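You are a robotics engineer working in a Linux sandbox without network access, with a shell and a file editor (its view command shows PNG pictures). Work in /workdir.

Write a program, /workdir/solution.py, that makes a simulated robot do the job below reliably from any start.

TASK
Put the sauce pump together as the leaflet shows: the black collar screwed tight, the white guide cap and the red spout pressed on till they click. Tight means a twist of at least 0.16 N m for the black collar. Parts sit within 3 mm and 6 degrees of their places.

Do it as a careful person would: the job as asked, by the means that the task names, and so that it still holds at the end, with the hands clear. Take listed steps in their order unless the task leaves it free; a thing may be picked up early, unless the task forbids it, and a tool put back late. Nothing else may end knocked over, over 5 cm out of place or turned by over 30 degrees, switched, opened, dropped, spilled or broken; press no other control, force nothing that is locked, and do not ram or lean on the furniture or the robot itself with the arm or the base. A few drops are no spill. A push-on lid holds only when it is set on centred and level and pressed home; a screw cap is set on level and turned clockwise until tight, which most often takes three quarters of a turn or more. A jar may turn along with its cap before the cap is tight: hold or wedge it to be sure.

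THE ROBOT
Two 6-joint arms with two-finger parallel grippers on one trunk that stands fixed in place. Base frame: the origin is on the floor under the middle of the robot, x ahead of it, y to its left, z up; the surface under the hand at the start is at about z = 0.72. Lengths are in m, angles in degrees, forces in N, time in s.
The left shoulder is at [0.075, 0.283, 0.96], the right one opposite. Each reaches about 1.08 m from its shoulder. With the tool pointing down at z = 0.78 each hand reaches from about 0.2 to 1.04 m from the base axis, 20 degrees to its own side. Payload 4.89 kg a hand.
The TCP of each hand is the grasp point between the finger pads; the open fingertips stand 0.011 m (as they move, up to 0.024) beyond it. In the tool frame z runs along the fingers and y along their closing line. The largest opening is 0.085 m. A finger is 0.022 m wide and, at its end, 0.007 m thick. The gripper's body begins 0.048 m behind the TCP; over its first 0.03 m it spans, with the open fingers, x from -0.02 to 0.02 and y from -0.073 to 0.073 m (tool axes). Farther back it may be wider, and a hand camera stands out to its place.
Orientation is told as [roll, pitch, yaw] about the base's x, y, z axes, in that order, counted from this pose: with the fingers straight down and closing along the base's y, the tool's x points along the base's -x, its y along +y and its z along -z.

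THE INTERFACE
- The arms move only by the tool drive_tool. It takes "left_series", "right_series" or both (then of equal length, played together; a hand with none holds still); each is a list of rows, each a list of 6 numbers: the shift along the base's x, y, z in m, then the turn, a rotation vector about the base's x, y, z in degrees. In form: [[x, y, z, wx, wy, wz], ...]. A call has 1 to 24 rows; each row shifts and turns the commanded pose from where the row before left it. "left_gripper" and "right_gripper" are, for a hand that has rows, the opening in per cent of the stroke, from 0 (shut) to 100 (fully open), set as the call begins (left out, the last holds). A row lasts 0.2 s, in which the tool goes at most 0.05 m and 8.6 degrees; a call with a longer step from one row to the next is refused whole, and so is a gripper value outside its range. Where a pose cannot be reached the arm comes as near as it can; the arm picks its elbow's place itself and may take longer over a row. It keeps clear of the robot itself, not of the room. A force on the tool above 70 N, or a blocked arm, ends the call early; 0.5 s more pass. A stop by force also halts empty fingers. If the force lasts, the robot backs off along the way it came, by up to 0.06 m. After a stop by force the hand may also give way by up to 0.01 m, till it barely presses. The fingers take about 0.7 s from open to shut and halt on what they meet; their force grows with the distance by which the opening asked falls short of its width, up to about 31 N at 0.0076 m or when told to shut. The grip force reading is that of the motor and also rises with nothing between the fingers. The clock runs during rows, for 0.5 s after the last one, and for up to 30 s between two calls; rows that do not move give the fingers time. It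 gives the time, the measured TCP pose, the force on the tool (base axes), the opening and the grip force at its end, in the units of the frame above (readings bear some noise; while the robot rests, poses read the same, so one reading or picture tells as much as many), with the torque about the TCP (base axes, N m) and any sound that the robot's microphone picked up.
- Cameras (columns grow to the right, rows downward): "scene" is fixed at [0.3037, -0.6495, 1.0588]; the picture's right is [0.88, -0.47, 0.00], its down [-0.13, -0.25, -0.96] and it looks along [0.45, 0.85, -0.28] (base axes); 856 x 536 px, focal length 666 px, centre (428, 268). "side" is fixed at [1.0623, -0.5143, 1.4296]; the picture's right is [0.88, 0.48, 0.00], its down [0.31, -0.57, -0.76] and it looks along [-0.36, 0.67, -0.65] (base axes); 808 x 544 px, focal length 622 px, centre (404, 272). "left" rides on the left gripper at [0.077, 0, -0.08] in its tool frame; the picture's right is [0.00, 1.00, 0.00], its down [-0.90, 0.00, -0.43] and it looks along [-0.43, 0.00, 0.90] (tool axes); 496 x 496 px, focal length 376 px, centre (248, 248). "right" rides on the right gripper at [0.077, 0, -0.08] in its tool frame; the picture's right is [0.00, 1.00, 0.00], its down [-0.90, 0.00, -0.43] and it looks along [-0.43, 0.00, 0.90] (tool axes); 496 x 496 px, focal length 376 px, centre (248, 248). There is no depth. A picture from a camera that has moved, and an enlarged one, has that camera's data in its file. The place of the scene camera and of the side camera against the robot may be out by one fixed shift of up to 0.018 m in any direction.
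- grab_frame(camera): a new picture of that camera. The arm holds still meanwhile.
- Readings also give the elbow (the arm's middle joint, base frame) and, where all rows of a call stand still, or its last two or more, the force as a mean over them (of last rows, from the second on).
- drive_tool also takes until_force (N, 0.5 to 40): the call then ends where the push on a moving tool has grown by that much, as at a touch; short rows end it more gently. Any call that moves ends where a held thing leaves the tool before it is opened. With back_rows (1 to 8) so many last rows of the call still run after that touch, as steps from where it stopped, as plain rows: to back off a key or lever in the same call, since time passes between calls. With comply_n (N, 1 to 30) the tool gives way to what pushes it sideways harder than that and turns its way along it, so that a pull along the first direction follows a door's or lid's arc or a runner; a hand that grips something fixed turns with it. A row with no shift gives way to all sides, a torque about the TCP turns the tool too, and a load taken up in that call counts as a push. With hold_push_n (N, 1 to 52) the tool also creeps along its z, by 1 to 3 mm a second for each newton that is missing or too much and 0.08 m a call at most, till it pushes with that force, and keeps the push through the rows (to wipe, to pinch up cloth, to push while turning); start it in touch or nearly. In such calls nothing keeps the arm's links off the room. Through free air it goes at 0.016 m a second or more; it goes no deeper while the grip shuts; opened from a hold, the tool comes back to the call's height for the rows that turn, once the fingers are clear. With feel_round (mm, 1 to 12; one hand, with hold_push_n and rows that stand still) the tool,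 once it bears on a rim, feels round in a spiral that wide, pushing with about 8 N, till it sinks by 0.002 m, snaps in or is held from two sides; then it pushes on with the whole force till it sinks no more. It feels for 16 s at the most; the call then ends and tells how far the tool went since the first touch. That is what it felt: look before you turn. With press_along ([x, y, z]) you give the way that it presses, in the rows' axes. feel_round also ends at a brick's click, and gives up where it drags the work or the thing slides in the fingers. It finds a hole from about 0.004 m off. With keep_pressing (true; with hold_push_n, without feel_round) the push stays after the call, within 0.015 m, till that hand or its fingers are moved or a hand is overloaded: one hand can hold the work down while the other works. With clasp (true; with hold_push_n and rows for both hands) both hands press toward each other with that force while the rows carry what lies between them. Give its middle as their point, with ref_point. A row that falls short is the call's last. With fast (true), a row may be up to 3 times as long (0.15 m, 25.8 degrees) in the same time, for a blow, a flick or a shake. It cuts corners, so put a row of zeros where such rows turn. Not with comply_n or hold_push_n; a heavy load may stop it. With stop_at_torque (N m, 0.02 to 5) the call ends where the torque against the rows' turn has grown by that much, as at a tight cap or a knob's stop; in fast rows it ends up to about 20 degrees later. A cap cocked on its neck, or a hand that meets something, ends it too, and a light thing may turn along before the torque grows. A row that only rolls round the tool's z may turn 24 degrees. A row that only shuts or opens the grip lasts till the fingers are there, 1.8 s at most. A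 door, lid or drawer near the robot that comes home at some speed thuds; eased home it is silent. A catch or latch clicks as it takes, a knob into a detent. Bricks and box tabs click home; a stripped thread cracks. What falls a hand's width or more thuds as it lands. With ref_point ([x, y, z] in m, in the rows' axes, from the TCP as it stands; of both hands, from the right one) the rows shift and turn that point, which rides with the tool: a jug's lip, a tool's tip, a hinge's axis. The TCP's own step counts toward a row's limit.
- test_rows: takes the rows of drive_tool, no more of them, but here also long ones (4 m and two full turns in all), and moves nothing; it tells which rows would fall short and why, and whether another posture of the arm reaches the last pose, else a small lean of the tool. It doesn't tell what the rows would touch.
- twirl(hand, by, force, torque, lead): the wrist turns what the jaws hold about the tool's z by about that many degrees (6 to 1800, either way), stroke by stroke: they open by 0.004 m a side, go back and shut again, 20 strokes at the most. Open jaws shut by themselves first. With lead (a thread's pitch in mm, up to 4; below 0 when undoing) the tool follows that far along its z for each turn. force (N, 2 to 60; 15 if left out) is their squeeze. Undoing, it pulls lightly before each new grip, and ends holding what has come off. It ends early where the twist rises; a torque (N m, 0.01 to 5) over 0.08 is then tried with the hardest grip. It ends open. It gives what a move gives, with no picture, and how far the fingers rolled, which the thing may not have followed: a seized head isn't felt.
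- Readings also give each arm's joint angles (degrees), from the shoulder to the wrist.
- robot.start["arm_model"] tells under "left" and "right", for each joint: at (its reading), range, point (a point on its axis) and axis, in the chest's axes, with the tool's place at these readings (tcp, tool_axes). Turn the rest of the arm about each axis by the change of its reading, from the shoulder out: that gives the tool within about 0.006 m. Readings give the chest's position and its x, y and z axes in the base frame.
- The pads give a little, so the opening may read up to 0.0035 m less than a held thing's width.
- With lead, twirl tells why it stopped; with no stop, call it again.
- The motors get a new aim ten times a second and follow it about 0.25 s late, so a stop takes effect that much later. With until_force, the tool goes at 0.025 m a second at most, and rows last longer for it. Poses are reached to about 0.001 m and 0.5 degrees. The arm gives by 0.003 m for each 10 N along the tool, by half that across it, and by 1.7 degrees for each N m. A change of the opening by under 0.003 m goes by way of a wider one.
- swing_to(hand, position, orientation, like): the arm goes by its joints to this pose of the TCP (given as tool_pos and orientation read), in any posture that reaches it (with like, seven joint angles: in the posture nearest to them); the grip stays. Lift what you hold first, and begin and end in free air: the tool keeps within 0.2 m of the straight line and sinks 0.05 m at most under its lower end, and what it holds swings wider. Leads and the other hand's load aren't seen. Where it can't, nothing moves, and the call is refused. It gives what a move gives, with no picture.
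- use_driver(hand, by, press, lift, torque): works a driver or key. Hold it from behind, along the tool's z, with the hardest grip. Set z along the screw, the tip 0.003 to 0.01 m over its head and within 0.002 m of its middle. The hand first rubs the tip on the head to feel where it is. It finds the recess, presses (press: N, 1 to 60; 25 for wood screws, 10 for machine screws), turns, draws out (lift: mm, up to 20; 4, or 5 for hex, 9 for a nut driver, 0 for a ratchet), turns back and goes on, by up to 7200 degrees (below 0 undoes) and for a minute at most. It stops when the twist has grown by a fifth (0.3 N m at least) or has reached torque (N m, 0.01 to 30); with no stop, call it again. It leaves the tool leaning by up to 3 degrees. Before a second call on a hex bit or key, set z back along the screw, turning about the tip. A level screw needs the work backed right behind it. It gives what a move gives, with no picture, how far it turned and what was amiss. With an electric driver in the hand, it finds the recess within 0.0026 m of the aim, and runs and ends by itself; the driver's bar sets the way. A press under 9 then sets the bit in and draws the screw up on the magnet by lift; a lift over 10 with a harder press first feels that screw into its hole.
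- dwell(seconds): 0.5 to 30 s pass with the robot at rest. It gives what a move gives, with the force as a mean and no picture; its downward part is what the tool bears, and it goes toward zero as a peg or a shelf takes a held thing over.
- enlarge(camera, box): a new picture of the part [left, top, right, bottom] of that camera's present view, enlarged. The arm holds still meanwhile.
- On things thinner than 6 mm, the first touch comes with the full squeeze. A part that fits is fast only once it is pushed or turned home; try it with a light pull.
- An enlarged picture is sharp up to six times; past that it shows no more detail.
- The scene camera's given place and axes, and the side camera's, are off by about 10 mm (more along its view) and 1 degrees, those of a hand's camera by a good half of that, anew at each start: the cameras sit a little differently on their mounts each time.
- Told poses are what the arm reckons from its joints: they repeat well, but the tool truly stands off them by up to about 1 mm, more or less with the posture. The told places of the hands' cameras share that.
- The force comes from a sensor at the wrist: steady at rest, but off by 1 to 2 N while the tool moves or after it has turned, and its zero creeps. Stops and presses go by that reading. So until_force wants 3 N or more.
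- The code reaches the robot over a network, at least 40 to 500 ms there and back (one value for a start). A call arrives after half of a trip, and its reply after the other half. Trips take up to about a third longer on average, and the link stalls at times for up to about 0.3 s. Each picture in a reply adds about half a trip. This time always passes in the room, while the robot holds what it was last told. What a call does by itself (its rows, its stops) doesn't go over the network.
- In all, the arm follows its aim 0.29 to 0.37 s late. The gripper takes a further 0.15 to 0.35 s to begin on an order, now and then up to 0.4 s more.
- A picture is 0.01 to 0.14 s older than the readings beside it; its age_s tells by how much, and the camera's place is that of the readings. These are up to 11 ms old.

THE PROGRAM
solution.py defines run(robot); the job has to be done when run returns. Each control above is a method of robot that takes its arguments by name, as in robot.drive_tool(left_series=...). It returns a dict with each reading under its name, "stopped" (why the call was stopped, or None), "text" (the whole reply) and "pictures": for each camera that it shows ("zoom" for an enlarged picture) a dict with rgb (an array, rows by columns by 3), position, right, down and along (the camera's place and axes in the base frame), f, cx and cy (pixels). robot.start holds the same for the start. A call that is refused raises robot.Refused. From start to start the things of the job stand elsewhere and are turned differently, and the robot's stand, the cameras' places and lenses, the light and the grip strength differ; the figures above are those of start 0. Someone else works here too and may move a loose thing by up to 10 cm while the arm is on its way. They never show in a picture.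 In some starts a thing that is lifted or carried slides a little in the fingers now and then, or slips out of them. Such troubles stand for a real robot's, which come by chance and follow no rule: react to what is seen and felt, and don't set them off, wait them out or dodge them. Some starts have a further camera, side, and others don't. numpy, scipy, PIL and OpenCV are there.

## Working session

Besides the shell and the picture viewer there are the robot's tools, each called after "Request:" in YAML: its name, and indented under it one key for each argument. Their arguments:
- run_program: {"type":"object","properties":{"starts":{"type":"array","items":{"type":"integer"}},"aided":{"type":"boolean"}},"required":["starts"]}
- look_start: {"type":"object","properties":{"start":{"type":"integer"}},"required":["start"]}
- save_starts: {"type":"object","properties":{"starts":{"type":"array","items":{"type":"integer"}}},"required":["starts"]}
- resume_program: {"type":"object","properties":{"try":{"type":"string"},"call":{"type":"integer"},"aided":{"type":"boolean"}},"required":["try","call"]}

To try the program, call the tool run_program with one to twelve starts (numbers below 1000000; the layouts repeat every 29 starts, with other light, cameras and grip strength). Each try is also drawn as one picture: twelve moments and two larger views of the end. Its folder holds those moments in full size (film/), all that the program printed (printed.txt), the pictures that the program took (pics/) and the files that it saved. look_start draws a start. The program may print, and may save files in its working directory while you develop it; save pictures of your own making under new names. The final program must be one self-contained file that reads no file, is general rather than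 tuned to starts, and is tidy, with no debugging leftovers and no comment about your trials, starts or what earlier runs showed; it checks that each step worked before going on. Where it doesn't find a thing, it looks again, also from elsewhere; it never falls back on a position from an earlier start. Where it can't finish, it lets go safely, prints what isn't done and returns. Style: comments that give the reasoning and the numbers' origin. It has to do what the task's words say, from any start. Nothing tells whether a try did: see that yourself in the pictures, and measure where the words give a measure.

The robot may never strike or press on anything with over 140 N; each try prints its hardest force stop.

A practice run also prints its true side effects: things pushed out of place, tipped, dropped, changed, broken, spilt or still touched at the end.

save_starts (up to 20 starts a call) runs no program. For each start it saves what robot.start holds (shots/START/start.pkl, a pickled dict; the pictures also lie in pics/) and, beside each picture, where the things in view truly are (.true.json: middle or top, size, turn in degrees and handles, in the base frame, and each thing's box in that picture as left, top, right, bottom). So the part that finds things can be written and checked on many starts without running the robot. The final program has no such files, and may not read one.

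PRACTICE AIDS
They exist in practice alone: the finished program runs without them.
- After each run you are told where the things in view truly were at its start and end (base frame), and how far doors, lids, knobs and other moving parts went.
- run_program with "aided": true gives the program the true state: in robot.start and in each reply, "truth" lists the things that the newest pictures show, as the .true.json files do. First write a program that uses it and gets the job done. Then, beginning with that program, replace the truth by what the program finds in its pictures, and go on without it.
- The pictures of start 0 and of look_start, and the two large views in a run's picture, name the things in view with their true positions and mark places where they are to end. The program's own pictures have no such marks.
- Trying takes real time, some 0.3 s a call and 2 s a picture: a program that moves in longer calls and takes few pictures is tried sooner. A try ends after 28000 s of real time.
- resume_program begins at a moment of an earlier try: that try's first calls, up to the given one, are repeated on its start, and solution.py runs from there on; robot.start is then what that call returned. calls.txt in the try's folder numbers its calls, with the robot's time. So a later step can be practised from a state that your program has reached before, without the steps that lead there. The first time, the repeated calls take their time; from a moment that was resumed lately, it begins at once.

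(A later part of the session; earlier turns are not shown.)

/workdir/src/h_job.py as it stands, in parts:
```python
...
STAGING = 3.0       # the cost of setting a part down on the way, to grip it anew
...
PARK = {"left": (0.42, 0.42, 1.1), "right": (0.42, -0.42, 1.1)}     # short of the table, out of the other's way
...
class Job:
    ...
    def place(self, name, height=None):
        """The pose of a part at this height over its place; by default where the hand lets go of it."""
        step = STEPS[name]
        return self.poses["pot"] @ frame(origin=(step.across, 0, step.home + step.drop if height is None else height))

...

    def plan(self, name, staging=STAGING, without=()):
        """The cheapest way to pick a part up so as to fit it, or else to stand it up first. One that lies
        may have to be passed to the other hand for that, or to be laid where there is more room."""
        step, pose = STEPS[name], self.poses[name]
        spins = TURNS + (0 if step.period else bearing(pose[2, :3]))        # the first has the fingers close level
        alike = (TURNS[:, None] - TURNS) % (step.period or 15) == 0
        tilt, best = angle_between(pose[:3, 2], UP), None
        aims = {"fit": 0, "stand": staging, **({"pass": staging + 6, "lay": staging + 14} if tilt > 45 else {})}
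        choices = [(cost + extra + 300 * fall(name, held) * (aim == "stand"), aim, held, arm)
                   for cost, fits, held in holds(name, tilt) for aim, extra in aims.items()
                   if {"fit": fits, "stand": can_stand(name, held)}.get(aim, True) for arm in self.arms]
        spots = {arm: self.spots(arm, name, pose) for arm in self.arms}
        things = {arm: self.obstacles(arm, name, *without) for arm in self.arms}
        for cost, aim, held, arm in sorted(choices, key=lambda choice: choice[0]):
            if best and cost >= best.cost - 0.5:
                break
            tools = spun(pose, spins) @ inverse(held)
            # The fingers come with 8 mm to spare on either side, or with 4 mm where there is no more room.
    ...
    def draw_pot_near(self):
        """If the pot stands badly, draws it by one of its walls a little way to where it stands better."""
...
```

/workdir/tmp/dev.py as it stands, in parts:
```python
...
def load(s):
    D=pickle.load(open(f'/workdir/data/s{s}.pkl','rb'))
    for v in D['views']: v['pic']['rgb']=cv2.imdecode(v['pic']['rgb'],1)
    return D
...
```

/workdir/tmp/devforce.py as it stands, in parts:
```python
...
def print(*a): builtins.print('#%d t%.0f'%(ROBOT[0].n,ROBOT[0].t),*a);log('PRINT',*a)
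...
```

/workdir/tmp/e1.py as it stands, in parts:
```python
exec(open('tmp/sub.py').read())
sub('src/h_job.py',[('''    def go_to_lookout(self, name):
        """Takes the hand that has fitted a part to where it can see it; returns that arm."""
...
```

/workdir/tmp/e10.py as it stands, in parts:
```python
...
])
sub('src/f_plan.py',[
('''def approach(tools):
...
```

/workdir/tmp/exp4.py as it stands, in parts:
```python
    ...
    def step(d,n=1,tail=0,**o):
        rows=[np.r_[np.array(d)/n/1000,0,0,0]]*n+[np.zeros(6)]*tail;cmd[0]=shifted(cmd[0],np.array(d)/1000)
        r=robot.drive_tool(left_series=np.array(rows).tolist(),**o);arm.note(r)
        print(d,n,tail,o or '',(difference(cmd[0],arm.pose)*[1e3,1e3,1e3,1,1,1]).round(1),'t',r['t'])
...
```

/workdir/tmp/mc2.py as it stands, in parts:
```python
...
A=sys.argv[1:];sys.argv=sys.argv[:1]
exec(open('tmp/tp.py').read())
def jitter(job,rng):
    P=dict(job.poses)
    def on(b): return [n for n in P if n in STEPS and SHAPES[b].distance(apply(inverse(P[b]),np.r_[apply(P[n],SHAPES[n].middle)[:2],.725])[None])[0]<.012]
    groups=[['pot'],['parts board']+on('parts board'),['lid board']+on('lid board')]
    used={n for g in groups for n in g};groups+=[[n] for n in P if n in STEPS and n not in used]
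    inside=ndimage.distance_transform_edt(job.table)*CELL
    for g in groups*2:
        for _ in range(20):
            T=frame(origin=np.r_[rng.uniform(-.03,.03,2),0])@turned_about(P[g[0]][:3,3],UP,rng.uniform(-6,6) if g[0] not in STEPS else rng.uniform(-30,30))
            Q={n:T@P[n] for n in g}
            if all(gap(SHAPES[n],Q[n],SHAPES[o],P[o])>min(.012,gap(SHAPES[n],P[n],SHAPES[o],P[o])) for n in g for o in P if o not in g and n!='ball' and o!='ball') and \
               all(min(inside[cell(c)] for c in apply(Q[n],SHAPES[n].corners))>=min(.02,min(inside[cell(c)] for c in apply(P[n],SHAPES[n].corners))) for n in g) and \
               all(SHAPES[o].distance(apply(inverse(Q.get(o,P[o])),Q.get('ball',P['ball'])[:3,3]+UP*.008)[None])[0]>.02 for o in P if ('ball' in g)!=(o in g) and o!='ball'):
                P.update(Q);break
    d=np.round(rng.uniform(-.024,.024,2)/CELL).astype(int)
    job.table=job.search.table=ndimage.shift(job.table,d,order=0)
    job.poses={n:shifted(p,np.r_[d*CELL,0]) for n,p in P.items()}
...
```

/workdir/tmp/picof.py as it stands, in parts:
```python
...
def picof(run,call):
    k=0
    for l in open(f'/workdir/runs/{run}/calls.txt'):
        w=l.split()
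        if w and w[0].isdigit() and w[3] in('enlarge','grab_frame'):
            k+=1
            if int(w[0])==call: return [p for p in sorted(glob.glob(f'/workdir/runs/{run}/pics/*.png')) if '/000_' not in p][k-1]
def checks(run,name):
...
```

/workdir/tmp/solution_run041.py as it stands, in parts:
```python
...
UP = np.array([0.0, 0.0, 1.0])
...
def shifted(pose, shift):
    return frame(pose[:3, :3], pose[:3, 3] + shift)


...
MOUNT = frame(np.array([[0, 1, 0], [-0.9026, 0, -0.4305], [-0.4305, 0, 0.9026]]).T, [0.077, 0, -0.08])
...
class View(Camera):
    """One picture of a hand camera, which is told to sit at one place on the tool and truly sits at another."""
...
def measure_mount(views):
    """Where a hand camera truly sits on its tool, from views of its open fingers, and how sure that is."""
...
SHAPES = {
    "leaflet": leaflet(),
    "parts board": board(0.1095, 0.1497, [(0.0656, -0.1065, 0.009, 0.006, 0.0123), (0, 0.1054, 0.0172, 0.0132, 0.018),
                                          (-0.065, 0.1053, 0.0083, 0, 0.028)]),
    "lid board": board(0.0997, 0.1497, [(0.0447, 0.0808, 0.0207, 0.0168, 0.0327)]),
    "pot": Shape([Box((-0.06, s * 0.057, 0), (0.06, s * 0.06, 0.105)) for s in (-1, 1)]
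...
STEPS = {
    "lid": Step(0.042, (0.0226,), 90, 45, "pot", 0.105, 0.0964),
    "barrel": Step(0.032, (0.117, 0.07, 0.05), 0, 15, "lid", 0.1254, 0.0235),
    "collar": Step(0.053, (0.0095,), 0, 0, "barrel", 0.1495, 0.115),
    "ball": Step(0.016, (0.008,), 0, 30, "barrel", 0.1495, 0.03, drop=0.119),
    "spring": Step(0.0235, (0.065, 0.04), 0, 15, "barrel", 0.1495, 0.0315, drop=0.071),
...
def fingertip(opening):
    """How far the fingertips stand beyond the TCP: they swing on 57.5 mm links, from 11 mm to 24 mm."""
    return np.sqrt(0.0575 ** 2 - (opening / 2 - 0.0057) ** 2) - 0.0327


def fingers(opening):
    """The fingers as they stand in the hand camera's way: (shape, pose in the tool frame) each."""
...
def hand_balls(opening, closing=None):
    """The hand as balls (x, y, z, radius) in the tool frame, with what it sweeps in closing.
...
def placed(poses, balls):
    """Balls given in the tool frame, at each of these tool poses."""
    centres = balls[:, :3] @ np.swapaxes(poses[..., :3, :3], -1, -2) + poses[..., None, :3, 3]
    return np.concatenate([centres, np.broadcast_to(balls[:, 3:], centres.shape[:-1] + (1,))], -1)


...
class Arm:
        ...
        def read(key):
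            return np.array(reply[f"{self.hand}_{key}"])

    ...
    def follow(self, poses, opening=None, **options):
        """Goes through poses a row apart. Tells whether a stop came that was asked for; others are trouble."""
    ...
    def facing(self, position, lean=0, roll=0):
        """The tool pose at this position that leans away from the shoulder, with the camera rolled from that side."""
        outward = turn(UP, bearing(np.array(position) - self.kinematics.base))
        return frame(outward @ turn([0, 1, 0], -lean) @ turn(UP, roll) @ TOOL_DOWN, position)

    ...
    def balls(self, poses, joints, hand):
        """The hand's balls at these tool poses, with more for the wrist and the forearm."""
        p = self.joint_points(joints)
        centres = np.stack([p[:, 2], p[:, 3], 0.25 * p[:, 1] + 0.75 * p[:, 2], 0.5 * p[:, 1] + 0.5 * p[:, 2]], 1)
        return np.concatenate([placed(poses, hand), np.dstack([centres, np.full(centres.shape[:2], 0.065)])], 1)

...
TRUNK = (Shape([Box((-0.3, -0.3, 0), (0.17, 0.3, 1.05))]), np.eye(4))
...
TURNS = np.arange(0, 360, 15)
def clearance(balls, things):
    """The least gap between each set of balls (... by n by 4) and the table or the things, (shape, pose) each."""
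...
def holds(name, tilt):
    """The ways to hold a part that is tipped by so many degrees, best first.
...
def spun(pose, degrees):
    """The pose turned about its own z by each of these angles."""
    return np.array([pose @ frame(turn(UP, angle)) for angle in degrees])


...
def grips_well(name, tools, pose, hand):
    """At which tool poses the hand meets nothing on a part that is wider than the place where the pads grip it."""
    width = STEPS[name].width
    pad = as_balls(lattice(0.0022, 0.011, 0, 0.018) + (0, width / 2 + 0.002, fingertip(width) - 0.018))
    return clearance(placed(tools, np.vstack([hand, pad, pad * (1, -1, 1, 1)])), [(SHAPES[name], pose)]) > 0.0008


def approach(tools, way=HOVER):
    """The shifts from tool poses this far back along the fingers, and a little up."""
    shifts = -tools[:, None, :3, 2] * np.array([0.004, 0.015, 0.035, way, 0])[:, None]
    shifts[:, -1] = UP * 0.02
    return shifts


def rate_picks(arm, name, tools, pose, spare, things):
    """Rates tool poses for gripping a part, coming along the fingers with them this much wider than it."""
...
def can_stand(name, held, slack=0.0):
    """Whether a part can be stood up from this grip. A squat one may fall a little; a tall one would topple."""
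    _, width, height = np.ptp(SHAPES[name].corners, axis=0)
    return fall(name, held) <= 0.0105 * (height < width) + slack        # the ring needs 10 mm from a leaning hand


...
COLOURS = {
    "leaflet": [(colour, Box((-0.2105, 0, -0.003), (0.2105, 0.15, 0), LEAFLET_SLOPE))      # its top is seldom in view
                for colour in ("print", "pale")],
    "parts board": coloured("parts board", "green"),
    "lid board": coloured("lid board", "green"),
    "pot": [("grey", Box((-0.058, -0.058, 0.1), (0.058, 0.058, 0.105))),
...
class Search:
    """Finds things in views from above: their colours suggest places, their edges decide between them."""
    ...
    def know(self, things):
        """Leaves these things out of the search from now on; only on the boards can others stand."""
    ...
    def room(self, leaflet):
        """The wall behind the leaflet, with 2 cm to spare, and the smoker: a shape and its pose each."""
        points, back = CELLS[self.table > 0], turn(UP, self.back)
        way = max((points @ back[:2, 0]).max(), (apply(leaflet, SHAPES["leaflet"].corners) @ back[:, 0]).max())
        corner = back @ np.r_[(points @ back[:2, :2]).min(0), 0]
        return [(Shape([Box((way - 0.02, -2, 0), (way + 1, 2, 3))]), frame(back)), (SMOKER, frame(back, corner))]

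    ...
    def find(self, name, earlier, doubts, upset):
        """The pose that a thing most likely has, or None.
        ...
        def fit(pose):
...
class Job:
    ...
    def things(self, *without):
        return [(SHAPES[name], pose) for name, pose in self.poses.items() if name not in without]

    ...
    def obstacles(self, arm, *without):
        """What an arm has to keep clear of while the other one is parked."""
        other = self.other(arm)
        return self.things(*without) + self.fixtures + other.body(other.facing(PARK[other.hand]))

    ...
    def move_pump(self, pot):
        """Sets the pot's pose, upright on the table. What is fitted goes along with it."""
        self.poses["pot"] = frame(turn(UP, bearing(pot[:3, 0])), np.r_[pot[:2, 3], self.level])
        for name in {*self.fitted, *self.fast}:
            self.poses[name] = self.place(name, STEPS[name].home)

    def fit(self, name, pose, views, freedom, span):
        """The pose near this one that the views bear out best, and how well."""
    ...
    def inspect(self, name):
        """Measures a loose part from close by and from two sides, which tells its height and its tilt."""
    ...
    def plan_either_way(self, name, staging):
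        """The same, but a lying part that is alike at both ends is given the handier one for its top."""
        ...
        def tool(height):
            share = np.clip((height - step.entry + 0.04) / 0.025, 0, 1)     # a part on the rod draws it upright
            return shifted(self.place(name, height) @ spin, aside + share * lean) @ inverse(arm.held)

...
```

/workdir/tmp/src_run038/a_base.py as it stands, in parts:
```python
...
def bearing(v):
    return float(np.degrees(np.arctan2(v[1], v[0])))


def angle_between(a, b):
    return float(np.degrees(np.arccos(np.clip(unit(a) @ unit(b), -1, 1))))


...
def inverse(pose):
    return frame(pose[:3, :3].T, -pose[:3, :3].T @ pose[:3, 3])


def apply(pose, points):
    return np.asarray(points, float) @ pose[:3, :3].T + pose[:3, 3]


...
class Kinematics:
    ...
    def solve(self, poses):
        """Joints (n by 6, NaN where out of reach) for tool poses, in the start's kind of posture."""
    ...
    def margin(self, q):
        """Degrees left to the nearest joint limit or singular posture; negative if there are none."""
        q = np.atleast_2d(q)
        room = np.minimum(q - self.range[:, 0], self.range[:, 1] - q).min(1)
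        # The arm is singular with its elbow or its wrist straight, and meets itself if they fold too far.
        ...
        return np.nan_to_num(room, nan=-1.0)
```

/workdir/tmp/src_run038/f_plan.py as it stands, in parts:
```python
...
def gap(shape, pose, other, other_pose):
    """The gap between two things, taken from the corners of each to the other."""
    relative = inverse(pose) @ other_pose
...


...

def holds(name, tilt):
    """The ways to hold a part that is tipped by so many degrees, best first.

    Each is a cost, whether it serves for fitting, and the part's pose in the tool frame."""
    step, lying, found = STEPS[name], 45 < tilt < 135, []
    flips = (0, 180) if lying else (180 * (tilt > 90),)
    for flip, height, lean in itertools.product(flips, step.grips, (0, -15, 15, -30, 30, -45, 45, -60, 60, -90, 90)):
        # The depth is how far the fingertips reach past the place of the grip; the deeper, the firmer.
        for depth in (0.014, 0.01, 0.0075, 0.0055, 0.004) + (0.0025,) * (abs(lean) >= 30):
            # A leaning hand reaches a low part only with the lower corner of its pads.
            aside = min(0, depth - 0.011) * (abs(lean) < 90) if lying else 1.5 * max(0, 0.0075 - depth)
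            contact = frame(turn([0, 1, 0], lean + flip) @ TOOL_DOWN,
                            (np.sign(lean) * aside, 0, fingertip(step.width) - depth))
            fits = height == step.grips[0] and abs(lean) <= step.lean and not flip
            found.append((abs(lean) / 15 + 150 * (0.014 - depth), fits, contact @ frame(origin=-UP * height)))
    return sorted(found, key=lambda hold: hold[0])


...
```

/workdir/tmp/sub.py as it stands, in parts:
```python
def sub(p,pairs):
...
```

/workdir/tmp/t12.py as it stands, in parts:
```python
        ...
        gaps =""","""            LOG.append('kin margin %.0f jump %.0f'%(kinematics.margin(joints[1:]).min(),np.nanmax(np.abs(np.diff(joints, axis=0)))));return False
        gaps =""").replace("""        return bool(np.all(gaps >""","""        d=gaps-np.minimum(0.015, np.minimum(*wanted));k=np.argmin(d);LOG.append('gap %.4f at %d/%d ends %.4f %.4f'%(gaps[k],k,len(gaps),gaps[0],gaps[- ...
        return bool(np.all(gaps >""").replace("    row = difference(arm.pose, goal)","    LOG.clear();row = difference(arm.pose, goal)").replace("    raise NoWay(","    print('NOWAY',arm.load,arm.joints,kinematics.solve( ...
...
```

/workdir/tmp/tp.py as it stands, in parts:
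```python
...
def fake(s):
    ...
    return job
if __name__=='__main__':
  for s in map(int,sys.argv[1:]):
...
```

```bash
cd /workdir; export OMP_NUM_THREADS=1 OPENBLAS_NUM_THREADS=1; grep -n -A8 "def runview" tmp/dev.py; cat > tmp/t51.py <<'EOF'
# replay of the surveys of a plain run
import sys
A=sys.argv[1:];sys.argv=sys.argv[:1]
exec(open('tmp/tp.py').read().split("if __name__=='__main__':")[0])
import json
from PIL import Image
def pic(path):
    d=json.load(open(path[:-4]+'.json'));d['rgb']=np.array(Image.open(path).convert('RGB'));return d
def replay(run):
    s=int(run.split('start')[1])%29;job=fake(s);P=f'runs/{run}/pics/';fs=sorted(f for f in os.listdir(P) if f.endswith('png') and not f.startswith('000'))
    for arm,k in zip(job.arms,(0,2)): arm.mount=measure_mount([View(pic(P+f),MOUNT,()) for f in fs[k:k+2]])[0]
    groups=[];prev=None
    for f in fs[4:]:
        kind='zoom' in f
        if kind!=prev: groups.append([])
        groups[-1].append(P+f);prev=kind
    return job,groups
def survey(job,g):
    cameras=[[View(pic(f),arm.mount,fingers(.085)) for f in g if arm.hand in f] for arm in job.arms]
    job.surveys+=1
    search, earlier, job.poses = Search(cameras), job.poses, {}
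    job.table=search.table;job.search=search
    for name in sorted(COLOURS, key=lambda name: name not in earlier and name in job.origins):
        if name not in {*job.fitted,*job.fast}:
            pose = search.find(name, earlier.get(name), job.doubts[name], job.surveys > 1)
            if pose is None and name not in STEPS: pose=earlier.get(name)
            if pose is not None: job.poses[name]=pose
            if pose is not None and name=='pot': job.move_pump(pose)
            search.know(job.things())
    job.fixtures=[TRUNK,*search.room(job.poses['leaflet'])]
def show(n,p): return '%s mid %s axis %s'%(n,(apply(p,SHAPES[n].middle)*1e3).round(),p[:3,2].round(3))
if __name__=='__main__' and A:
    run=A[0];job,G=replay(run);job.poses={};name='barrel'
    survey(job,G[0]);job.fitted=['lid'];out=[]
    for k in (2,4):
        t=time.time();survey(job,G[k]);print('survey',show(name,job.poses[name]),'back',job.search.back,'%.0fs'%(time.time()-t),[ (f[1][:3,3].round(3)) for f in job.fixtures])
        V=[View(pic(f),job.arms[0].mount,fingers(.085)) for f in G[k+1][:2]]
        job.close_views=lambda n,c:V;job.fit=Job.fit.__get__(job)
        try: job.inspect(name)
        except Trouble as e: print(e)
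        print('inspect',show(name,job.poses[name]),flush=True)
        out.append(dict(poses=dict(job.poses),table=job.table,back=job.search.back))
        t=time.time();p=job.plan_either_way(name,3);print('plan',p and (p.cost,p.arm.hand,p.direct),'%.0fs'%(time.time()-t),flush=True)
    pickle.dump(out,open(f'tmp/rep_{run}.pkl','wb'))
EOF
sed -i '1a import os' tmp/t51.py; (python3 tmp/t51.py 041_start143 > tmp/o1.txt 2>&1 & python3 - > tmp/o2.txt 2>&1 <<'EOF'
import sys,os
sys.argv=['x']
exec(open('tmp/t51.py').read())
job=fake(27);job.fixtures=[TRUNK,*job.search.room(job.poses['leaflet'])];print([f[1][:3,3].round(3) for f in job.fixtures],job.search.back,show('barrel',job.poses['barrel']))
p=job.plan_either_way('barrel',3);print(p.cost,p.arm.hand,p.tool.round(3),p.arm.kinematics.margin(p.arm.kinematics.solve(p.tool)),p.arm.kinematics.solve(p.tool))
print(inverse(p.tool)@job.poses['barrel'])
EOF
wait); cat tmp/o1.txt tmp/o2.txt; grep -n -A75 "class Kinematics" src/a_base.py
```

```text
51:def runview(path,mount,opening=None):
52-    j=json.load(open(path[:-4]+'.json'));j['rgb']=cv2.imread(path)[...,::-1].copy()
53-    return View(j,mount,fingers(opening) if opening else [])
54-def loadfit(path):
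55-    F=pickle.load(open(path,'rb'));V=[]
56-    for d in F['views']:
57-        mount=inverse(d['tool'])@d['pose'];nom=d['tool']@MOUNT
58-        v=View(dict(right=nom[:3,0],down=nom[:3,1],along=nom[:3,2],position=nom[:3,3],rgb=cv2.imdecode(d['rgb'],1),f=d['f'],cx=d['centre'][0],cy=d['centre'][1]),mount,fingers(d['opening']));v.mount=mount;V.append(v)
59-    F['views']=V;F['others']=[(SHAPES[n],p) for n,p in list(F['poses'].items())+F['loads'] if n!=F['name']]
survey barrel mid [1112.  264.  738.] axis [0.74 0.67 0.02] back -44.27477264404297 11s [array([0., 0., 0.]), array([0., 0., 0.]), array([ 0.3 , -0.19,  0.  ])]
inspect barrel mid [1111.  264.  737.] axis [0.73 0.68 0.04]
plan None 8s
survey barrel mid [1112.  264.  737.] axis [0.74 0.68 0.03] back -44.53419494628906 13s [array([0., 0., 0.]), array([0., 0., 0.]), array([ 0.31, -0.19,  0.  ])]
inspect barrel mid [1112.  264.  736.] axis [0.73 0.68 0.04]
plan None 8s
[array([0., 0., 0.]), array([0., 0., 0.]), array([ 0.31, -0.18,  0.  ])] -45.0 barrel mid [1112.  264.  739.] axis [0.74 0.68 0.03]
17.720146567096666 left [[-0.27 -0.57  0.78  1.09]
 [-0.72  0.65  0.23  0.26]
 [-0.64 -0.5  -0.59  0.76]
 [ 0.    0.    0.    1.  ]] [8.56] [[  5.76  91.99  16.56 160.36 107.88  51.76]]
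[[ 0.61 -0.35 -0.71  0.04]
 [ 0.5   0.87 -0.    0.  ]
 [ 0.61 -0.35  0.71 -0.01]
 [ 0.    0.    0.    1.  ]]
104:class Kinematics:
105-    """Forward and inverse kinematics of one arm, from robot.start["arm_model"]."""
106-
107-    JOINTS = [0, 1, 3, 4, 5, 6]             # the third of the seven readings is a dummy
108-
109-    def __init__(self, start, hand):
110-        model = start["arm_model"][hand]
111-        chest = frame(np.array(start["chest axes"]).T, start["chest position"])
112-        self.home = np.array(model["at"])[self.JOINTS]
113-        self.range = np.array(model["range"])[self.JOINTS]
114-        self.points = apply(chest, model["point"])[self.JOINTS]
115-        self.axes = unit(np.array(model["axis"]) @ chest[:3, :3].T)[self.JOINTS]
116-        self.tool = chest @ frame(Rotation.from_matrix(np.array(model["tool_axes"]).T).as_matrix(),
117-                                  model["tcp"])
118-        p, a = self.points, self.axes
119-        self.base = p[0]
120-        wrist = p[5] + a[5] * ((p[4] - p[5]) @ a[5])        # where the last two axes cross
121-        self.hand_length = np.linalg.norm(wrist - self.tool[:3, 3])
122-        self.wrist_length = (wrist - p[4]) @ a[4]
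123-        self.offset = (wrist - self.base) @ a[1]
124-        self.links = [self._in_plane(p[2] - p[1], a[1]), self._in_plane(p[3] - p[2], a[1])]
125-
126-    @staticmethod
127-    def _in_plane(v, normal):
128-        return v - normal * (v @ normal)
129-
130-    @staticmethod
131-    def _angle(a, b, axis):
132-        """Signed angles in degrees from a to b about axis (all broadcast)."""
133-        along = np.sum(a * axis, -1) * np.sum(b * axis, -1)
134-        return np.degrees(np.arctan2(np.sum(np.cross(a, b) * axis, -1), np.sum(a * b, -1) - along))
135-
136-    def link_poses(self, q):
137-        """How each link has moved from the start, for joint sets q (n by 6): n by 6 by 4 by 4."""
138-        q = np.atleast_2d(q)
139-        moved, out = np.tile(np.eye(4), (len(q), 1, 1)), []
140-        for j in range(6):
141-            step = np.tile(np.eye(4), (len(q), 1, 1))
142-            step[:, :3, :3] = Rotation.from_rotvec(
143-                np.radians(q[:, j] - self.home[j])[:, None] * self.axes[j]).as_matrix()
144-            step[:, :3, 3] = self.points[j] - step[:, :3, :3] @ self.points[j]
145-            moved = moved @ step
146-            out.append(moved)
147-        return np.stack(out, 1)
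148-
149-    def forward(self, q):
150-        return self.link_poses(q)[:, 5] @ self.tool
151-
152-    def solve(self, poses):
153-        """Joints (n by 6, NaN where out of reach) for tool poses, in the start's kind of posture."""
154-        poses = np.asarray(poses).reshape(-1, 4, 4)
155-        a, z = self.axes, poses[:, :3, 2]
156-        wrist = poses[:, :3, 3] - self.hand_length * z
157-        reach = wrist - self.base
158-        with np.errstate(invalid="ignore"):
159-            azimuth = (np.arctan2(reach[:, 1], reach[:, 0])
160-                       - np.arcsin(self.offset / np.hypot(reach[:, 0], reach[:, 1])))
161-            out = np.stack([np.cos(azimuth), np.sin(azimuth), 0 * azimuth], 1)
162-            side = np.cross(UP, out)
163-            axis5 = unit(np.cross(z, side)) * np.sign(np.cross(self.tool[:3, 2], a[1]) @ a[4])
164-            span = wrist - self.wrist_length * axis5 - self.base
165-            r, h = np.sum(span * out, 1), span[:, 2]
166-            upper, fore = (np.linalg.norm(link) for link in self.links)
167-            bend = np.arccos((r * r + h * h - upper ** 2 - fore ** 2) / (2 * upper * fore))
168-            lean = np.arctan2(r, h) - np.arctan2(fore * np.sin(bend), upper + fore * np.cos(bend))
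169-        change = np.zeros((len(poses), 6))
170-        change[:, 0] = self._angle(a[1], side, a[0])
171-        change[:, 1] = np.degrees(lean) - self._angle(UP, self.links[0], a[1])
172-        change[:, 2] = np.degrees(bend) - self._angle(self.links[0], self.links[1], a[1])
173-        pitch = self._angle(UP, axis5, side) - self._angle(UP, a[4], a[1])
174-        change[:, 3] = (pitch - change[:, 1] - change[:, 2]) * np.sign(a[3] @ a[1])
175-        change[:, 4] = self._angle(side, z, axis5) - self._angle(a[1], self.tool[:3, 2], a[4])
176-        change[:, 5] = ((self._angle(axis5, poses[:, :3, 0], z) - self._angle(a[4], self.tool[:3, 0], self.tool[:3, 2]))
177-                        * np.sign(a[5] @ self.tool[:3, 2]))
178-        middle = self.range.mean(1)
179-        return middle + wrap(self.home + change - middle)
```

```bash
cd /workdir; export OMP_NUM_THREADS=1 OPENBLAS_NUM_THREADS=1; sed -n 179,190p src/a_base.py; cat > tmp/t52.py <<'EOF'
import sys,os
sys.argv=['x']
exec(open('tmp/t51.py').read())
job=fake(27);Q=pickle.load(open('tmp/rep_041_start143.pkl','rb'))[0];job.poses=Q['poses'];job.table=job.search.table=Q['table'];job.search.back=Q['back'];job.fitted=['lid']
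job.fixtures=[TRUNK,*job.search.room(job.poses['leaflet'])]
name='barrel';pose=job.poses[name];arm=job.arms[0];things=job.obstacles(arm,name)
print(show(name,pose),[show(n,job.poses[n]) for n in ('leaflet','lid board')])
spins=TURNS+bearing(pose[2,:3])
for cost,fits,held in holds(name,90):
    tools=spun(pose,spins)@inverse(held)
    m=arm.kinematics.margin(arm.kinematics.solve(tools))
    hand=hand_balls(.04,.032)
    gw=grips_well(name,tools,pose,hand)
    tb=clearance(placed(tools,hand),[])
    ok=(m>-8)&gw&(tb>.0012)
    if ok.any():
        c,j=rate_picks(arm,name,tools,pose,.008,things)
        for k in np.where(ok)[0]:
            poses=np.repeat(tools[k][None],6,0);poses[1:,:3,3]+=approach(tools[k:k+1])[0];J=arm.kinematics.solve(poses)
            B=arm.balls(poses,np.nan_to_num(J),hand)
            gs=[clearance(B,[t]).min() for t in things];w=int(np.argmin(gs))
            print('c%.1f'%cost,'h%.3f'%(inverse(held)[2,3]),'ang%.0f'%angle_between(-tools[k][:3,2],pose[:3,2]),'k',k,'m',arm.kinematics.margin(J).round(0),'gap %.4f'%gs[w],w if gs[w]<clearance(B,[]).min() else 'T','rate %.1f'%c[k],'stand',can_stand(name,held))
print([n for n in job.poses if n!=name])
EOF
python3 tmp/t52.py | head -80
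```

```text
        return middle + wrap(self.home + change - middle)

    def margin(self, q):
        """Degrees left to the nearest joint limit or singular posture; negative if there are none."""
        q = np.atleast_2d(q)
        room = np.minimum(q - self.range[:, 0], self.range[:, 1] - q).min(1)
        # The arm is singular with its elbow or its wrist straight, and meets itself if they fold too far.
        room = np.minimum(room, np.minimum(q[:, 2:5] - (8, 10, 15), (158, 273, 143) - q[:, 2:5]).min(1))
        return np.nan_to_num(room, nan=-1.0)
barrel mid [1111.  264.  737.] axis [0.73 0.68 0.04] ['leaflet mid [1110. -187.  851.] axis [-0.  0.  1.]', 'lid board mid [951. 173. 736.] axis [0. 0. 1.]']
c2.0 h0.061 ang150 k 0 m [-1. -1. -1. -1. -1. -1.] gap -0.0015 2 rate inf stand False
c2.6 h0.058 ang150 k 0 m [-1. -1. -1. -1. -1. -1.] gap 0.0012 2 rate inf stand False
c2.6 h0.038 ang150 k 0 m [-1. -1. -1. -1. -1. -1.] gap 0.0003 2 rate inf stand False
c3.0 h0.062 ang30 k 12 m [-1. -1. -1. -1. -1. -1.] gap 0.0065 T rate inf stand True
c3.0 h0.058 ang150 k 0 m [-1. -1. -1. -1. -1. -1.] gap 0.0046 2 rate inf stand False
c3.0 h0.038 ang150 k 0 m [-1. -1. -1. -1. -1. -1.] gap 0.0037 2 rate inf stand False
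c3.3 h0.063 ang30 k 11 m [-1. -1. -1. -1. -1. -1.] gap 0.0025 T rate inf stand True
c3.3 h0.063 ang30 k 12 m [-1. -1. -1. -1. -1. -1.] gap 0.0092 T rate inf stand True
c3.3 h0.063 ang30 k 13 m [-1. -1. -1. -1. -1. -1.] gap 0.0025 T rate inf stand True
c3.3 h0.057 ang150 k 0 m [-1. -1. -1. -1. -1. -1.] gap 0.0073 2 rate inf stand False
c3.3 h0.057 ang150 k 1 m [-1. -1. -1. -1. -1. -1.] gap 0.0036 T rate inf stand False
c3.3 h0.057 ang150 k 23 m [-1. -1. -1. -1. -1. -1.] gap 0.0036 T rate inf stand False
c3.3 h0.037 ang150 k 0 m [-1. -1. -1. -1. -1. -1.] gap 0.0064 2 rate inf stand False
c3.3 h0.037 ang150 k 1 m [-1. -1. -1. -1. -1. -1.] gap 0.0027 T rate inf stand False
c3.3 h0.037 ang150 k 23 m [-1. -1. -1. -1. -1. -1.] gap -0.0081 6 rate inf stand False
c3.5 h0.131 ang30 k 10 m [-1. -1. -1. -1. -1. -1.] gap -0.0265 15 rate inf stand True
c3.5 h0.131 ang30 k 11 m [-1. -1. -1. -1. -1. -1.] gap 0.0075 T rate inf stand True
c3.5 h0.131 ang30 k 12 m [-1. -1. -1. -1. -1. -1.] gap 0.0143 T rate inf stand True
c3.5 h0.131 ang30 k 13 m [-1. -1. -1. -1. -1. -1.] gap 0.0075 T rate inf stand True
c3.5 h0.131 ang30 k 14 m [-1. -1. -1. -1. -1. -1.] gap 0.0016 T rate inf stand True
c3.5 h0.084 ang30 k 11 m [-1. -1. -1. -1. -1. -1.] gap 0.0054 T rate inf stand True
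c3.5 h0.084 ang30 k 12 m [-1. -1. -1. -1. -1. -1.] gap 0.0122 T rate inf stand True
c3.5 h0.084 ang30 k 13 m [-1. -1. -1. -1. -1. -1.] gap 0.0054 T rate inf stand True
c3.5 h0.064 ang30 k 11 m [-1. -1. -1. -1. -1. -1.] gap 0.0045 T rate inf stand True
c3.5 h0.064 ang30 k 12 m [-1. -1. -1. -1. -1. -1.] gap 0.0113 T rate inf stand True
c3.5 h0.064 ang30 k 13 m [-1. -1. -1. -1. -1. -1.] gap 0.0045 T rate inf stand True
c3.5 h0.056 ang150 k 0 m [-1. -1. -1. -1. -1. -1.] gap 0.0093 2 rate inf stand False
c3.5 h0.056 ang150 k 1 m [-1. -1. -1. -1. -1. -1.] gap 0.0055 T rate inf stand False
c3.5 h0.056 ang150 k 23 m [-1. -1. -1. -1. -1. -1.] gap 0.0055 T rate inf stand False
c3.5 h0.036 ang150 k 0 m [-1. -1. -1. -1. -1. -1.] gap 0.0084 2 rate inf stand False
c3.5 h0.036 ang150 k 1 m [-1. -1. -1. -1. -1. -1.] gap 0.0046 T rate inf stand False
c3.5 h0.036 ang150 k 23 m [-1. -1. -1. -1.  2. -1.] gap -0.0060 6 rate inf stand False
c3.6 h0.079 ang45 k 0 m [-1. -1. -1. -1. -1. -1.] gap 0.0036 T rate inf stand True
c3.6 h0.079 ang45 k 12 m [-1. -1. -1. -1. -1. -1.] gap 0.0036 T rate inf stand True
c3.6 h0.059 ang45 k 0 m [-1. -1. -1. -1. -1. -1.] gap 0.0027 T rate inf stand True
c3.6 h0.059 ang45 k 12 m [-1. -1. -1. -1. -1. -1.] gap 0.0027 T rate inf stand True
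c3.6 h0.061 ang135 k 12 m [-1. -1. -1. -1. -1. -1.] gap -0.0056 2 rate inf stand False
c3.6 h0.061 ang135 k 0 m [-1. -1. -1. -1. -1. -1.] gap 0.0036 T rate inf stand False
c3.6 h0.041 ang135 k 12 m [-1. -1. -1. -1. -1. -1.] gap -0.0065 2 rate inf stand False
c3.6 h0.041 ang135 k 0 m [-1. -1. -1. -1. -1. -1.] gap 0.0027 T rate inf stand False
c3.7 h0.131 ang30 k 10 m [-1. -1. -1. -1. -1. -1.] gap -0.0276 15 rate inf stand True
c3.7 h0.131 ang30 k 11 m [-1. -1. -1. -1. -1. -1.] gap 0.0095 T rate inf stand True
c3.7 h0.131 ang30 k 12 m [-1. -1. -1. -1. -1. -1.] gap 0.0164 T rate inf stand True
c3.7 h0.131 ang30 k 13 m [-1. -1. -1. -1. -1. -1.] gap 0.0095 T rate inf stand True
c3.7 h0.131 ang30 k 14 m [-1. -1. -1. -1. -1. -1.] gap 0.0034 T rate inf stand True
c3.7 h0.084 ang30 k 10 m [-1. -1. -1. -1. -1. -1.] gap -0.0093 15 rate inf stand True
c3.7 h0.084 ang30 k 11 m [-1. -1. -1. -1. -1. -1.] gap 0.0074 T rate inf stand True
c3.7 h0.084 ang30 k 12 m [-1. -1. -1. -1. -1. -1.] gap 0.0143 T rate inf stand True
c3.7 h0.084 ang30 k 13 m [-1. -1. -1. -1. -1. -1.] gap 0.0074 T rate inf stand True
c3.7 h0.084 ang30 k 14 m [-1. -1. -1. -1. -1. -1.] gap 0.0012 T rate inf stand True
c3.7 h0.064 ang30 k 11 m [-1. -1. -1. -1. -1. -1.] gap 0.0065 T rate inf stand True
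c3.7 h0.064 ang30 k 12 m [-1. -1. -1. -1. -1. -1.] gap 0.0134 T rate inf stand True
c3.7 h0.064 ang30 k 13 m [-1. -1. -1. -1. -1. -1.] gap 0.0065 T rate inf stand True
c3.7 h0.056 ang150 k 0 m [-1. -1. -1. -1. -1. -1.] gap 0.0113 2 rate inf stand False
c3.7 h0.056 ang150 k 1 m [-1. -1. -1. -1. -1. -1.] gap 0.0075 T rate inf stand False
c3.7 h0.056 ang150 k 2 m [-1. -1. -1. -1. -1. -1.] gap 0.0013 T rate inf stand False
c3.7 h0.056 ang150 k 22 m [-1. -1. -1. -1. 14. -1.] gap -0.0092 2 rate inf stand False
c3.7 h0.056 ang150 k 23 m [-1. -1. -1. -1. -1. -1.] gap 0.0075 T rate inf stand False
c3.7 h0.036 ang150 k 0 m [-1. -1. -1. -1. -1. -1.] gap 0.0104 2 rate inf stand False
c3.7 h0.036 ang150 k 1 m [-1. -1. -1. -1. -1. -1.] gap 0.0066 T rate inf stand False
c3.7 h0.036 ang150 k 23 m [-1. -1. -1. -1.  3. -1.] gap -0.0040 6 rate inf stand False
c4.0 h0.079 ang45 k 0 m [-1. -1. -1. -1. -1. -1.] gap 0.0071 T rate inf stand True
c4.0 h0.079 ang45 k 12 m [-1. -1. -1. -1. -1. -1.] gap 0.0071 T rate inf stand True
c4.0 h0.059 ang45 k 0 m [-1. -1. -1. -1. -1. -1.] gap 0.0062 T rate inf stand True
c4.0 h0.059 ang45 k 12 m [-1. -1. -1. -1. -1. -1.] gap 0.0062 T rate inf stand True
c4.0 h0.061 ang135 k 12 m [-1. -1. -1. -1. -1. -1.] gap -0.0020 2 rate inf stand False
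c4.0 h0.061 ang135 k 0 m [-1. -1. -1. -1. -1. -1.] gap 0.0071 T rate inf stand False
c4.0 h0.041 ang135 k 12 m [-1. -1. -1. -1. -1. -1.] gap -0.0029 2 rate inf stand False
c4.0 h0.041 ang135 k 0 m [-1. -1. -1. -1. -1. -1.] gap 0.0062 T rate inf stand False
c4.3 h0.079 ang45 k 0 m [-1. -1. -1. -1. -1. -1.] gap 0.0100 T rate inf stand True
c4.3 h0.079 ang45 k 1 m [-1. -1. -1. -1. -1. -1.] gap 0.0032 T rate inf stand True
c4.3 h0.079 ang45 k 23 m [-1. -1. -1. -1. -1. -1.] gap 0.0032 T rate inf stand True
c4.3 h0.079 ang45 k 11 m [-1. -1. -1. -1. -1. -1.] gap 0.0032 T rate inf stand True
c4.3 h0.079 ang45 k 12 m [-1. -1. -1. -1. -1. -1.] gap 0.0100 T rate inf stand True
c4.3 h0.079 ang45 k 13 m [-1. -1. -1. -1. -1. -1.] gap 0.0032 T rate inf stand True
c4.3 h0.059 ang45 k 0 m [-1. -1. -1. -1. -1. -1.] gap 0.0091 T rate inf stand True
c4.3 h0.059 ang45 k 1 m [-1. -1. -1. -1. -1. -1.] gap 0.0023 T rate inf stand True
c4.3 h0.059 ang45 k 23 m [-1. -1. -1. -1. -1. -1.] gap 0.0023 T rate inf stand True
c4.3 h0.059 ang45 k 11 m [-1. -1. -1. -1. -1. -1.] gap 0.0023 T rate inf stand TrueTraceback (most recent call last):
  File "/workdir/tmp/t52.py", line 22, in <module>
    print('c%.1f'%cost,'h%.3f'%(inverse(held)[2,3]),'ang%.0f'%angle_between(-tools[k][:3,2],pose[:3,2]),'k',k,'m',arm.kinematics.margin(J).round(0),'gap %.4f'%gs[w],w if gs[w]<clearance(B,[]).min() else 'T','rate %.1f'%c[k],'stand',can_stand(name,held))
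    ~~~~~^^^^^^^^^^^^^^^^^^^^^^^^^^^^^^^^^^^^^^^^^^^^^^^^^^^^^^^^^^^^^^^^^^^^^^^^^^^^^^^^^^^^^^^^^^^^^^^^^^^^^^^^^^^^^^^^^^^^^^^^^^^^^^^^^^^^^^^^^^^^^^^^^^^^^^^^^^^^^^^^^^^^^^^^^^^^^^^^^^^^^^^^^^^^^^^^^^^^^^^^^^^^^^^^^^^^^^^^^^^^^^^^^^^^^^^^^^^^^^^^^^^^
BrokenPipeError: [Errno 32] Broken pipe
```

```bash
cd /workdir; export OMP_NUM_THREADS=1 OPENBLAS_NUM_THREADS=1; sed -i 's/ok=(m>-8)/ok=(m>0)/' tmp/t52.py; python3 tmp/t52.py | cut -c1-150 | head -60
```

```text
barrel mid [1111.  264.  737.] axis [0.73 0.68 0.04] ['leaflet mid [1110. -187.  851.] axis [-0.  0.  1.]', 'lid board mid [951. 173. 736.] axis [0. 0
['leaflet', 'parts board', 'lid board', 'pot', 'lid', 'spout', 'cup', 'ring', 'piston', 'collar', 'cap', 'spring', 'ball']
```

```bash
cd /workdir; export OMP_NUM_THREADS=1 OPENBLAS_NUM_THREADS=1; cp -r src tmp/src_run041; cat > tmp/e2.py <<'EOF'
exec(open('tmp/sub.py').read())
sub('src/f_plan.py',[('''def holds(name, tilt):
    """The ways to hold a part that is tipped by so many degrees, best first.
''','''def holds(name, tilt, pitch=15):
    """The ways to hold a part that is tipped by so many degrees, with leans this far apart, best first.
'''),('''    for flip, height, lean in itertools.product(flips, step.grips, (0, -15, 15, -30, 30, -45, 45, -60, 60, -90, 90)):
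''','''    leans = [*sorted(np.arange(-60, 61, pitch), key=abs), -90, 90]
    for flip, height, lean in itertools.product(flips, step.grips, leans):
''')])
sub('src/h_job.py',[('''    def plan(self, name, staging=STAGING, without=()):
''','''    def plan(self, name, staging=STAGING, without=(), pitch=15):
'''),('''        spins = TURNS + (0 if step.period else bearing(pose[2, :3]))        # the first has the fingers close level
        alike = (TURNS[:, None] - TURNS) % (step.period or 15) == 0
''','''        turns = np.arange(0, 360, pitch)
        spins = turns + (0 if step.period else bearing(pose[2, :3]))        # the first has the fingers close level
        alike = (turns[:, None] - turns) % (step.period or pitch) == 0
'''),('''in holds(name, tilt) for aim''','''in holds(name, tilt, pitch) for aim''')])
EOF
python3 tmp/e2.py; cat > tmp/t53.py <<'EOF'
import sys,os
sys.argv=['x']
exec(open('tmp/t51.py').read())
job=fake(27);Q=pickle.load(open('tmp/rep_041_start143.pkl','rb'))[0];job.poses=Q['poses'];job.table=job.search.table=Q['table'];job.search.back=Q['back'];job.fitted=['lid']
job.fixtures=[TRUNK,*job.search.room(job.poses['leaflet'])];name='barrel';P0=job.poses[name]
for grips,pitch,dx in (((.117,.07,.05),7.5,0),((.117,.07,.05,.025),15,0),((.117,.07,.05,.025),15,.01),((.117,.07,.05,.025),15,.02),((.117,.07,.05,.025),7.5,.02),((.117,.07,.05,.018),15,.02)):
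    STEPS[name]=STEPS[name]._replace(grips=grips);job.poses[name]=pose=shifted(P0,np.array([dx,0,0]));t=time.time();p=job.plan(name,3,pitch=pitch)
    print(grips,pitch,dx,p and ('%.1f'%p.cost,'ang %.0f'%angle_between(-p.tool[:3,2],pose[:3,2]),'at',apply(inverse(pose),p.tool[:3,3]).round(3),'roll %.0f'%(90-angle_between(p.tool[:3,1],UP)),p.arm.kinematics.margin(p.arm.kinematics.solve(p.tool))),'%.0fs'%(time.time()-t),flush=True)
EOF
cat > tmp/t54.py <<'EOF'
import sys
src=open('tmp/mc2.py').read().split("for seed in range")[0];B=sys.argv[1:];exec(src)
for seed in map(int,B):
    rng=np.random.default_rng(seed);s=seed%29;job=fake(s);t=time.time();jitter(job,rng);P=job.poses
    job.fixtures=[TRUNK,*job.search.room(P['leaflet'])]
    for arm in job.arms: arm.follow([arm.facing(PARK[arm.hand])],.085)
    job.drag=lambda arm,tool,shift:(job.poses.__setitem__('pot',shifted(job.poses['pot'],shift)))
    if seed in(33,): job.draw_pot_near()
    job.fitted=list(STEPS)[:8];job.move_pump(job.poses['pot']);pose=job.poses['cup']
    print(seed,'cup',pose[:3,3].round(3),'tilt %.0f'%angle_between(pose[:3,2],UP),{o:round(gap(SHAPES['cup'],pose,SHAPES[o],job.poses[o]),3) for o in('pot','leaflet','lid board','spout')},'seat',job.place('cup')[:3,3].round(3))
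    for pitch in(15,7.5):
        t=time.time();p=job.plan('cup',3,pitch=pitch);print('  ',pitch,p and ('%.1f'%p.cost,p.direct,'ang %.0f'%angle_between(-p.tool[:3,2],pose[:3,2])),'%.0fs'%(time.time()-t),flush=True)
EOF
(timeout 200 python3 tmp/t53.py > tmp/o1.txt 2>&1 & timeout 200 python3 tmp/t54.py 97 103 33 96 > tmp/o2.txt 2>&1; wait); cat tmp/o1.txt tmp/o2.txt
```

```text
Traceback (most recent call last):
  File "/workdir/tmp/t53.py", line 7, in <module>
    STEPS[name]=STEPS[name]._replace(grips=grips);job.poses[name]=pose=shifted(P0,np.array([dx,0,0]));t=time.time();p=job.plan(name,3,pitch=pitch)
                                                                                                                      ~~~~~~~~^^^^^^^^^^^^^^^^^^^^
  File "/workdir/src/h_job.py", line 337, in plan
    for cost, fits, held in holds(name, tilt, pitch) for aim, extra in aims.items()
                            ~~~~~^^^^^^^^^^^^^^^^^^^
  File "/workdir/src/f_plan.py", line 98, in holds
    for depth in (0.014, 0.01, 0.0075, 0.0055, 0.004) + (0.0025,) * (abs(lean) >= 30):
                                                        ~~~~~~~~~~^~~~~~~~~~~~~~~~~~~
TypeError: can't multiply sequence by non-int of type 'numpy.bool'
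97 cup [1.15 0.21 0.72] tilt 0 {'pot': np.float64(0.263), 'leaflet': np.float64(0.067), 'lid board': np.float64(0.052), 'spout': np.float64(0.448)} seat [0.78 0.21 0.73]
Traceback (most recent call last):
  File "/workdir/tmp/t54.py", line 12, in <module>
    t=time.time();p=job.plan('cup',3,pitch=pitch);print('  ',pitch,p and ('%.1f'%p.cost,p.direct,'ang %.0f'%angle_between(-p.tool[:3,2],pose[:3,2])),'%.0fs'%(time.time()-t),flush=True)
                    ~~~~~~~~^^^^^^^^^^^^^^^^^^^^^
  File "/workdir/src/h_job.py", line 337, in plan
    for cost, fits, held in holds(name, tilt, pitch) for aim, extra in aims.items()
                            ~~~~~^^^^^^^^^^^^^^^^^^^
  File "/workdir/src/f_plan.py", line 98, in holds
    for depth in (0.014, 0.01, 0.0075, 0.0055, 0.004) + (0.0025,) * (abs(lean) >= 30):
                                                        ~~~~~~~~~~^~~~~~~~~~~~~~~~~~~
TypeError: can't multiply sequence by non-int of type 'numpy.bool'
```

```bash
cd /workdir; export OMP_NUM_THREADS=1 OPENBLAS_NUM_THREADS=1; sed -i 's/    leans = \[\*sorted(np.arange(-60, 61, pitch), key=abs), -90, 90\]/    leans = sorted([*np.arange(-60, 61, pitch).tolist(), -90, 90], key=abs)/' src/f_plan.py
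(timeout 200 python3 tmp/t53.py > tmp/o1.txt 2>&1 & timeout 200 python3 tmp/t54.py 97 103 33 96 > tmp/o2.txt 2>&1; wait); cat tmp/o1.txt tmp/o2.txt
```

```text
(0.117, 0.07, 0.05) 7.5 0 None 17s
(0.117, 0.07, 0.05, 0.025) 15 0 None 11s
(0.117, 0.07, 0.05, 0.025) 15 0.01 None 10s
(0.117, 0.07, 0.05, 0.025) 15 0.02 None 9s
(0.117, 0.07, 0.05, 0.025) 7.5 0.02 None 19s
(0.117, 0.07, 0.05, 0.018) 15 0.02 None 6s
97 cup [1.15 0.21 0.72] tilt 0 {'pot': np.float64(0.263), 'leaflet': np.float64(0.067), 'lid board': np.float64(0.052), 'spout': np.float64(0.448)} seat [0.78 0.21 0.73]
   15 None 1s
   7.5 None 2s
103 cup [1.   0.18 0.73] tilt 17 {'pot': np.float64(0.081), 'leaflet': np.float64(0.105), 'lid board': np.float64(0.0), 'spout': np.float64(0.337)} seat [0.91 0.02 0.73]
   15 ('6.1', False, 'ang 30') 2s
   7.5 ('6.1', False, 'ang 30') 7s
33 cup [1.05 0.06 0.72] tilt 0 {'pot': np.float64(0.076), 'leaflet': np.float64(0.028), 'lid board': np.float64(0.024), 'spout': np.float64(0.471)} seat [0.78 0.16 0.73]
   15 None 1s
   7.5 None 2s
96 cup [1.13 0.2  0.73] tilt 0 {'pot': np.float64(0.174), 'leaflet': np.float64(0.12), 'lid board': np.float64(0.0), 'spout': np.float64(0.49)} seat [0.84 0.12 0.73]
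   15 None 1s
   7.5 None 2s
```

```bash
cd /workdir; export OMP_NUM_THREADS=1 OPENBLAS_NUM_THREADS=1; cat > tmp/t55.py <<'EOF'
import sys,os
sys.argv=['x']
exec(open('tmp/t51.py').read())
job=fake(27);Q=pickle.load(open('tmp/rep_041_start143.pkl','rb'))[0];job.poses=Q['poses'];job.table=job.search.table=Q['table'];job.search.back=Q['back'];job.fitted=['lid']
job.fixtures=[TRUNK,*job.search.room(job.poses['leaflet'])];name='barrel';pose=job.poses[name];arm=job.arms[0];things=job.obstacles(arm,name)
STEPS[name]=STEPS[name]._replace(grips=(.07,.05,.025,.012))
spins=np.arange(0,360,7.5)+bearing(pose[2,:3]);hand=hand_balls(.04,.032);print('range',arm.kinematics.range.tolist(),arm.kinematics.hand_length,arm.kinematics.wrist_length,arm.kinematics.offset)
seen=set()
for cost,fits,held in holds(name,90,7.5):
    tools=spun(pose,spins)@inverse(held);J=arm.kinematics.solve(tools);m=arm.kinematics.margin(J)
    tb=clearance(placed(tools,hand),[]);ok=(m>0)&(tb>-.001)
    if ok.any():
        gw=grips_well(name,tools,pose,hand);c,j=rate_picks(arm,name,tools,pose,.008,things)
        for k in np.where(ok)[0]:
            poses=np.repeat(tools[k][None],6,0);poses[1:,:3,3]+=approach(tools[k:k+1])[0];JJ=arm.kinematics.solve(poses)
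            B=arm.balls(poses,np.nan_to_num(JJ),hand);gs=[clearance(B,[t]).min() for t in things];w=int(np.argmin(gs))
            key=(round(apply(inverse(held),np.array([0,0,fingertip(.032)]))[2],2),round(angle_between(-tools[k][:3,2],pose[:3,2])),k)
            if key in seen or not gw[k]: continue
            if np.isfinite(c[k]): seen.add(key)
            print('c%.1f'%cost,*key,'m',arm.kinematics.margin(JJ).round(0),'tb %.4f gap %.4f'%(tb[k],gs[w]),w if gs[w]<clearance(B,[]).min() else 'T','rate %.1f'%c[k])
EOF
timeout 100 python3 tmp/t55.py > tmp/o1.txt; wc -l tmp/o1.txt; grep -v "rate inf" tmp/o1.txt | head -30; echo; grep "rate inf" tmp/o1.txt | awk 'NR%6==0' | head -50
```

```text
23 tmp/o1.txt
range [[-170.0, 170.0], [-95.0, 112.0], [2.0, 164.0], [-66.0, 273.0], [-170.0, 170.0], [-175.0, 175.0]] 0.24207234440852526 0.10001692377308571 -0.1339832158649622
c4.2 0.02 143 45 m [ 8. 10. 16. 21. 20. 11.] tb 0.0016 gap 0.0016 T rate 2.6
c4.5 0.02 135 46 m [ 3.  6. 13. 21. 23.  6.] tb 0.0027 gap 0.0027 T rate 2.1
c4.7 0.03 135 45 m [11. 13. 18. 26. 28. 13.] tb 0.0021 gap 0.0021 T rate 1.8
c4.7 0.02 135 22 m [ 4.  7. 13. 21. 23.  7.] tb 0.0047 gap 0.0014 2 rate 2.8
c4.7 0.02 135 45 m [16. 18. 22. 28. 28. 18.] tb 0.0015 gap 0.0015 T rate 1.6
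c5.0 0.02 128 22 m [ 5.  8. 13. 21. 28.  7.] tb 0.0027 gap 0.0027 T rate 1.7
c5.0 0.02 128 46 m [ 5.  8. 13. 21. 28.  7.] tb 0.0027 gap 0.0027 T rate 1.7
c5.2 0.03 128 21 m [13. 15. 20. 27. 34. 15.] tb 0.0021 gap 0.0021 T rate 1.3
c5.2 0.03 128 45 m [13. 15. 20. 27. 34. 15.] tb 0.0021 gap 0.0021 T rate 1.3
c5.2 0.02 128 21 m [18. 20. 24. 30. 35. 20.] tb 0.0015 gap 0.0015 T rate 1.2
c5.2 0.02 128 45 m [18. 20. 24. 30. 35. 20.] tb 0.0015 gap 0.0015 T rate 1.2
c5.7 0.03 120 21 m [12. 14. 19. 26. 33. 13.] tb 0.0022 gap 0.0022 T rate 1.2
c5.7 0.03 120 45 m [12. 14. 19. 26. 33. 13.] tb 0.0022 gap 0.0022 T rate 1.2
c5.7 0.02 120 21 m [17. 19. 23. 29. 35. 18.] tb 0.0016 gap 0.0016 T rate 1.1
c5.7 0.02 120 45 m [17. 19. 23. 29. 35. 18.] tb 0.0016 gap 0.0016 T rate 1.1

c5.7 0.02 120 22 m [ 1.  4. 10. 18. 25.  3.] tb 0.0048 gap 0.0048 T rate inf
```

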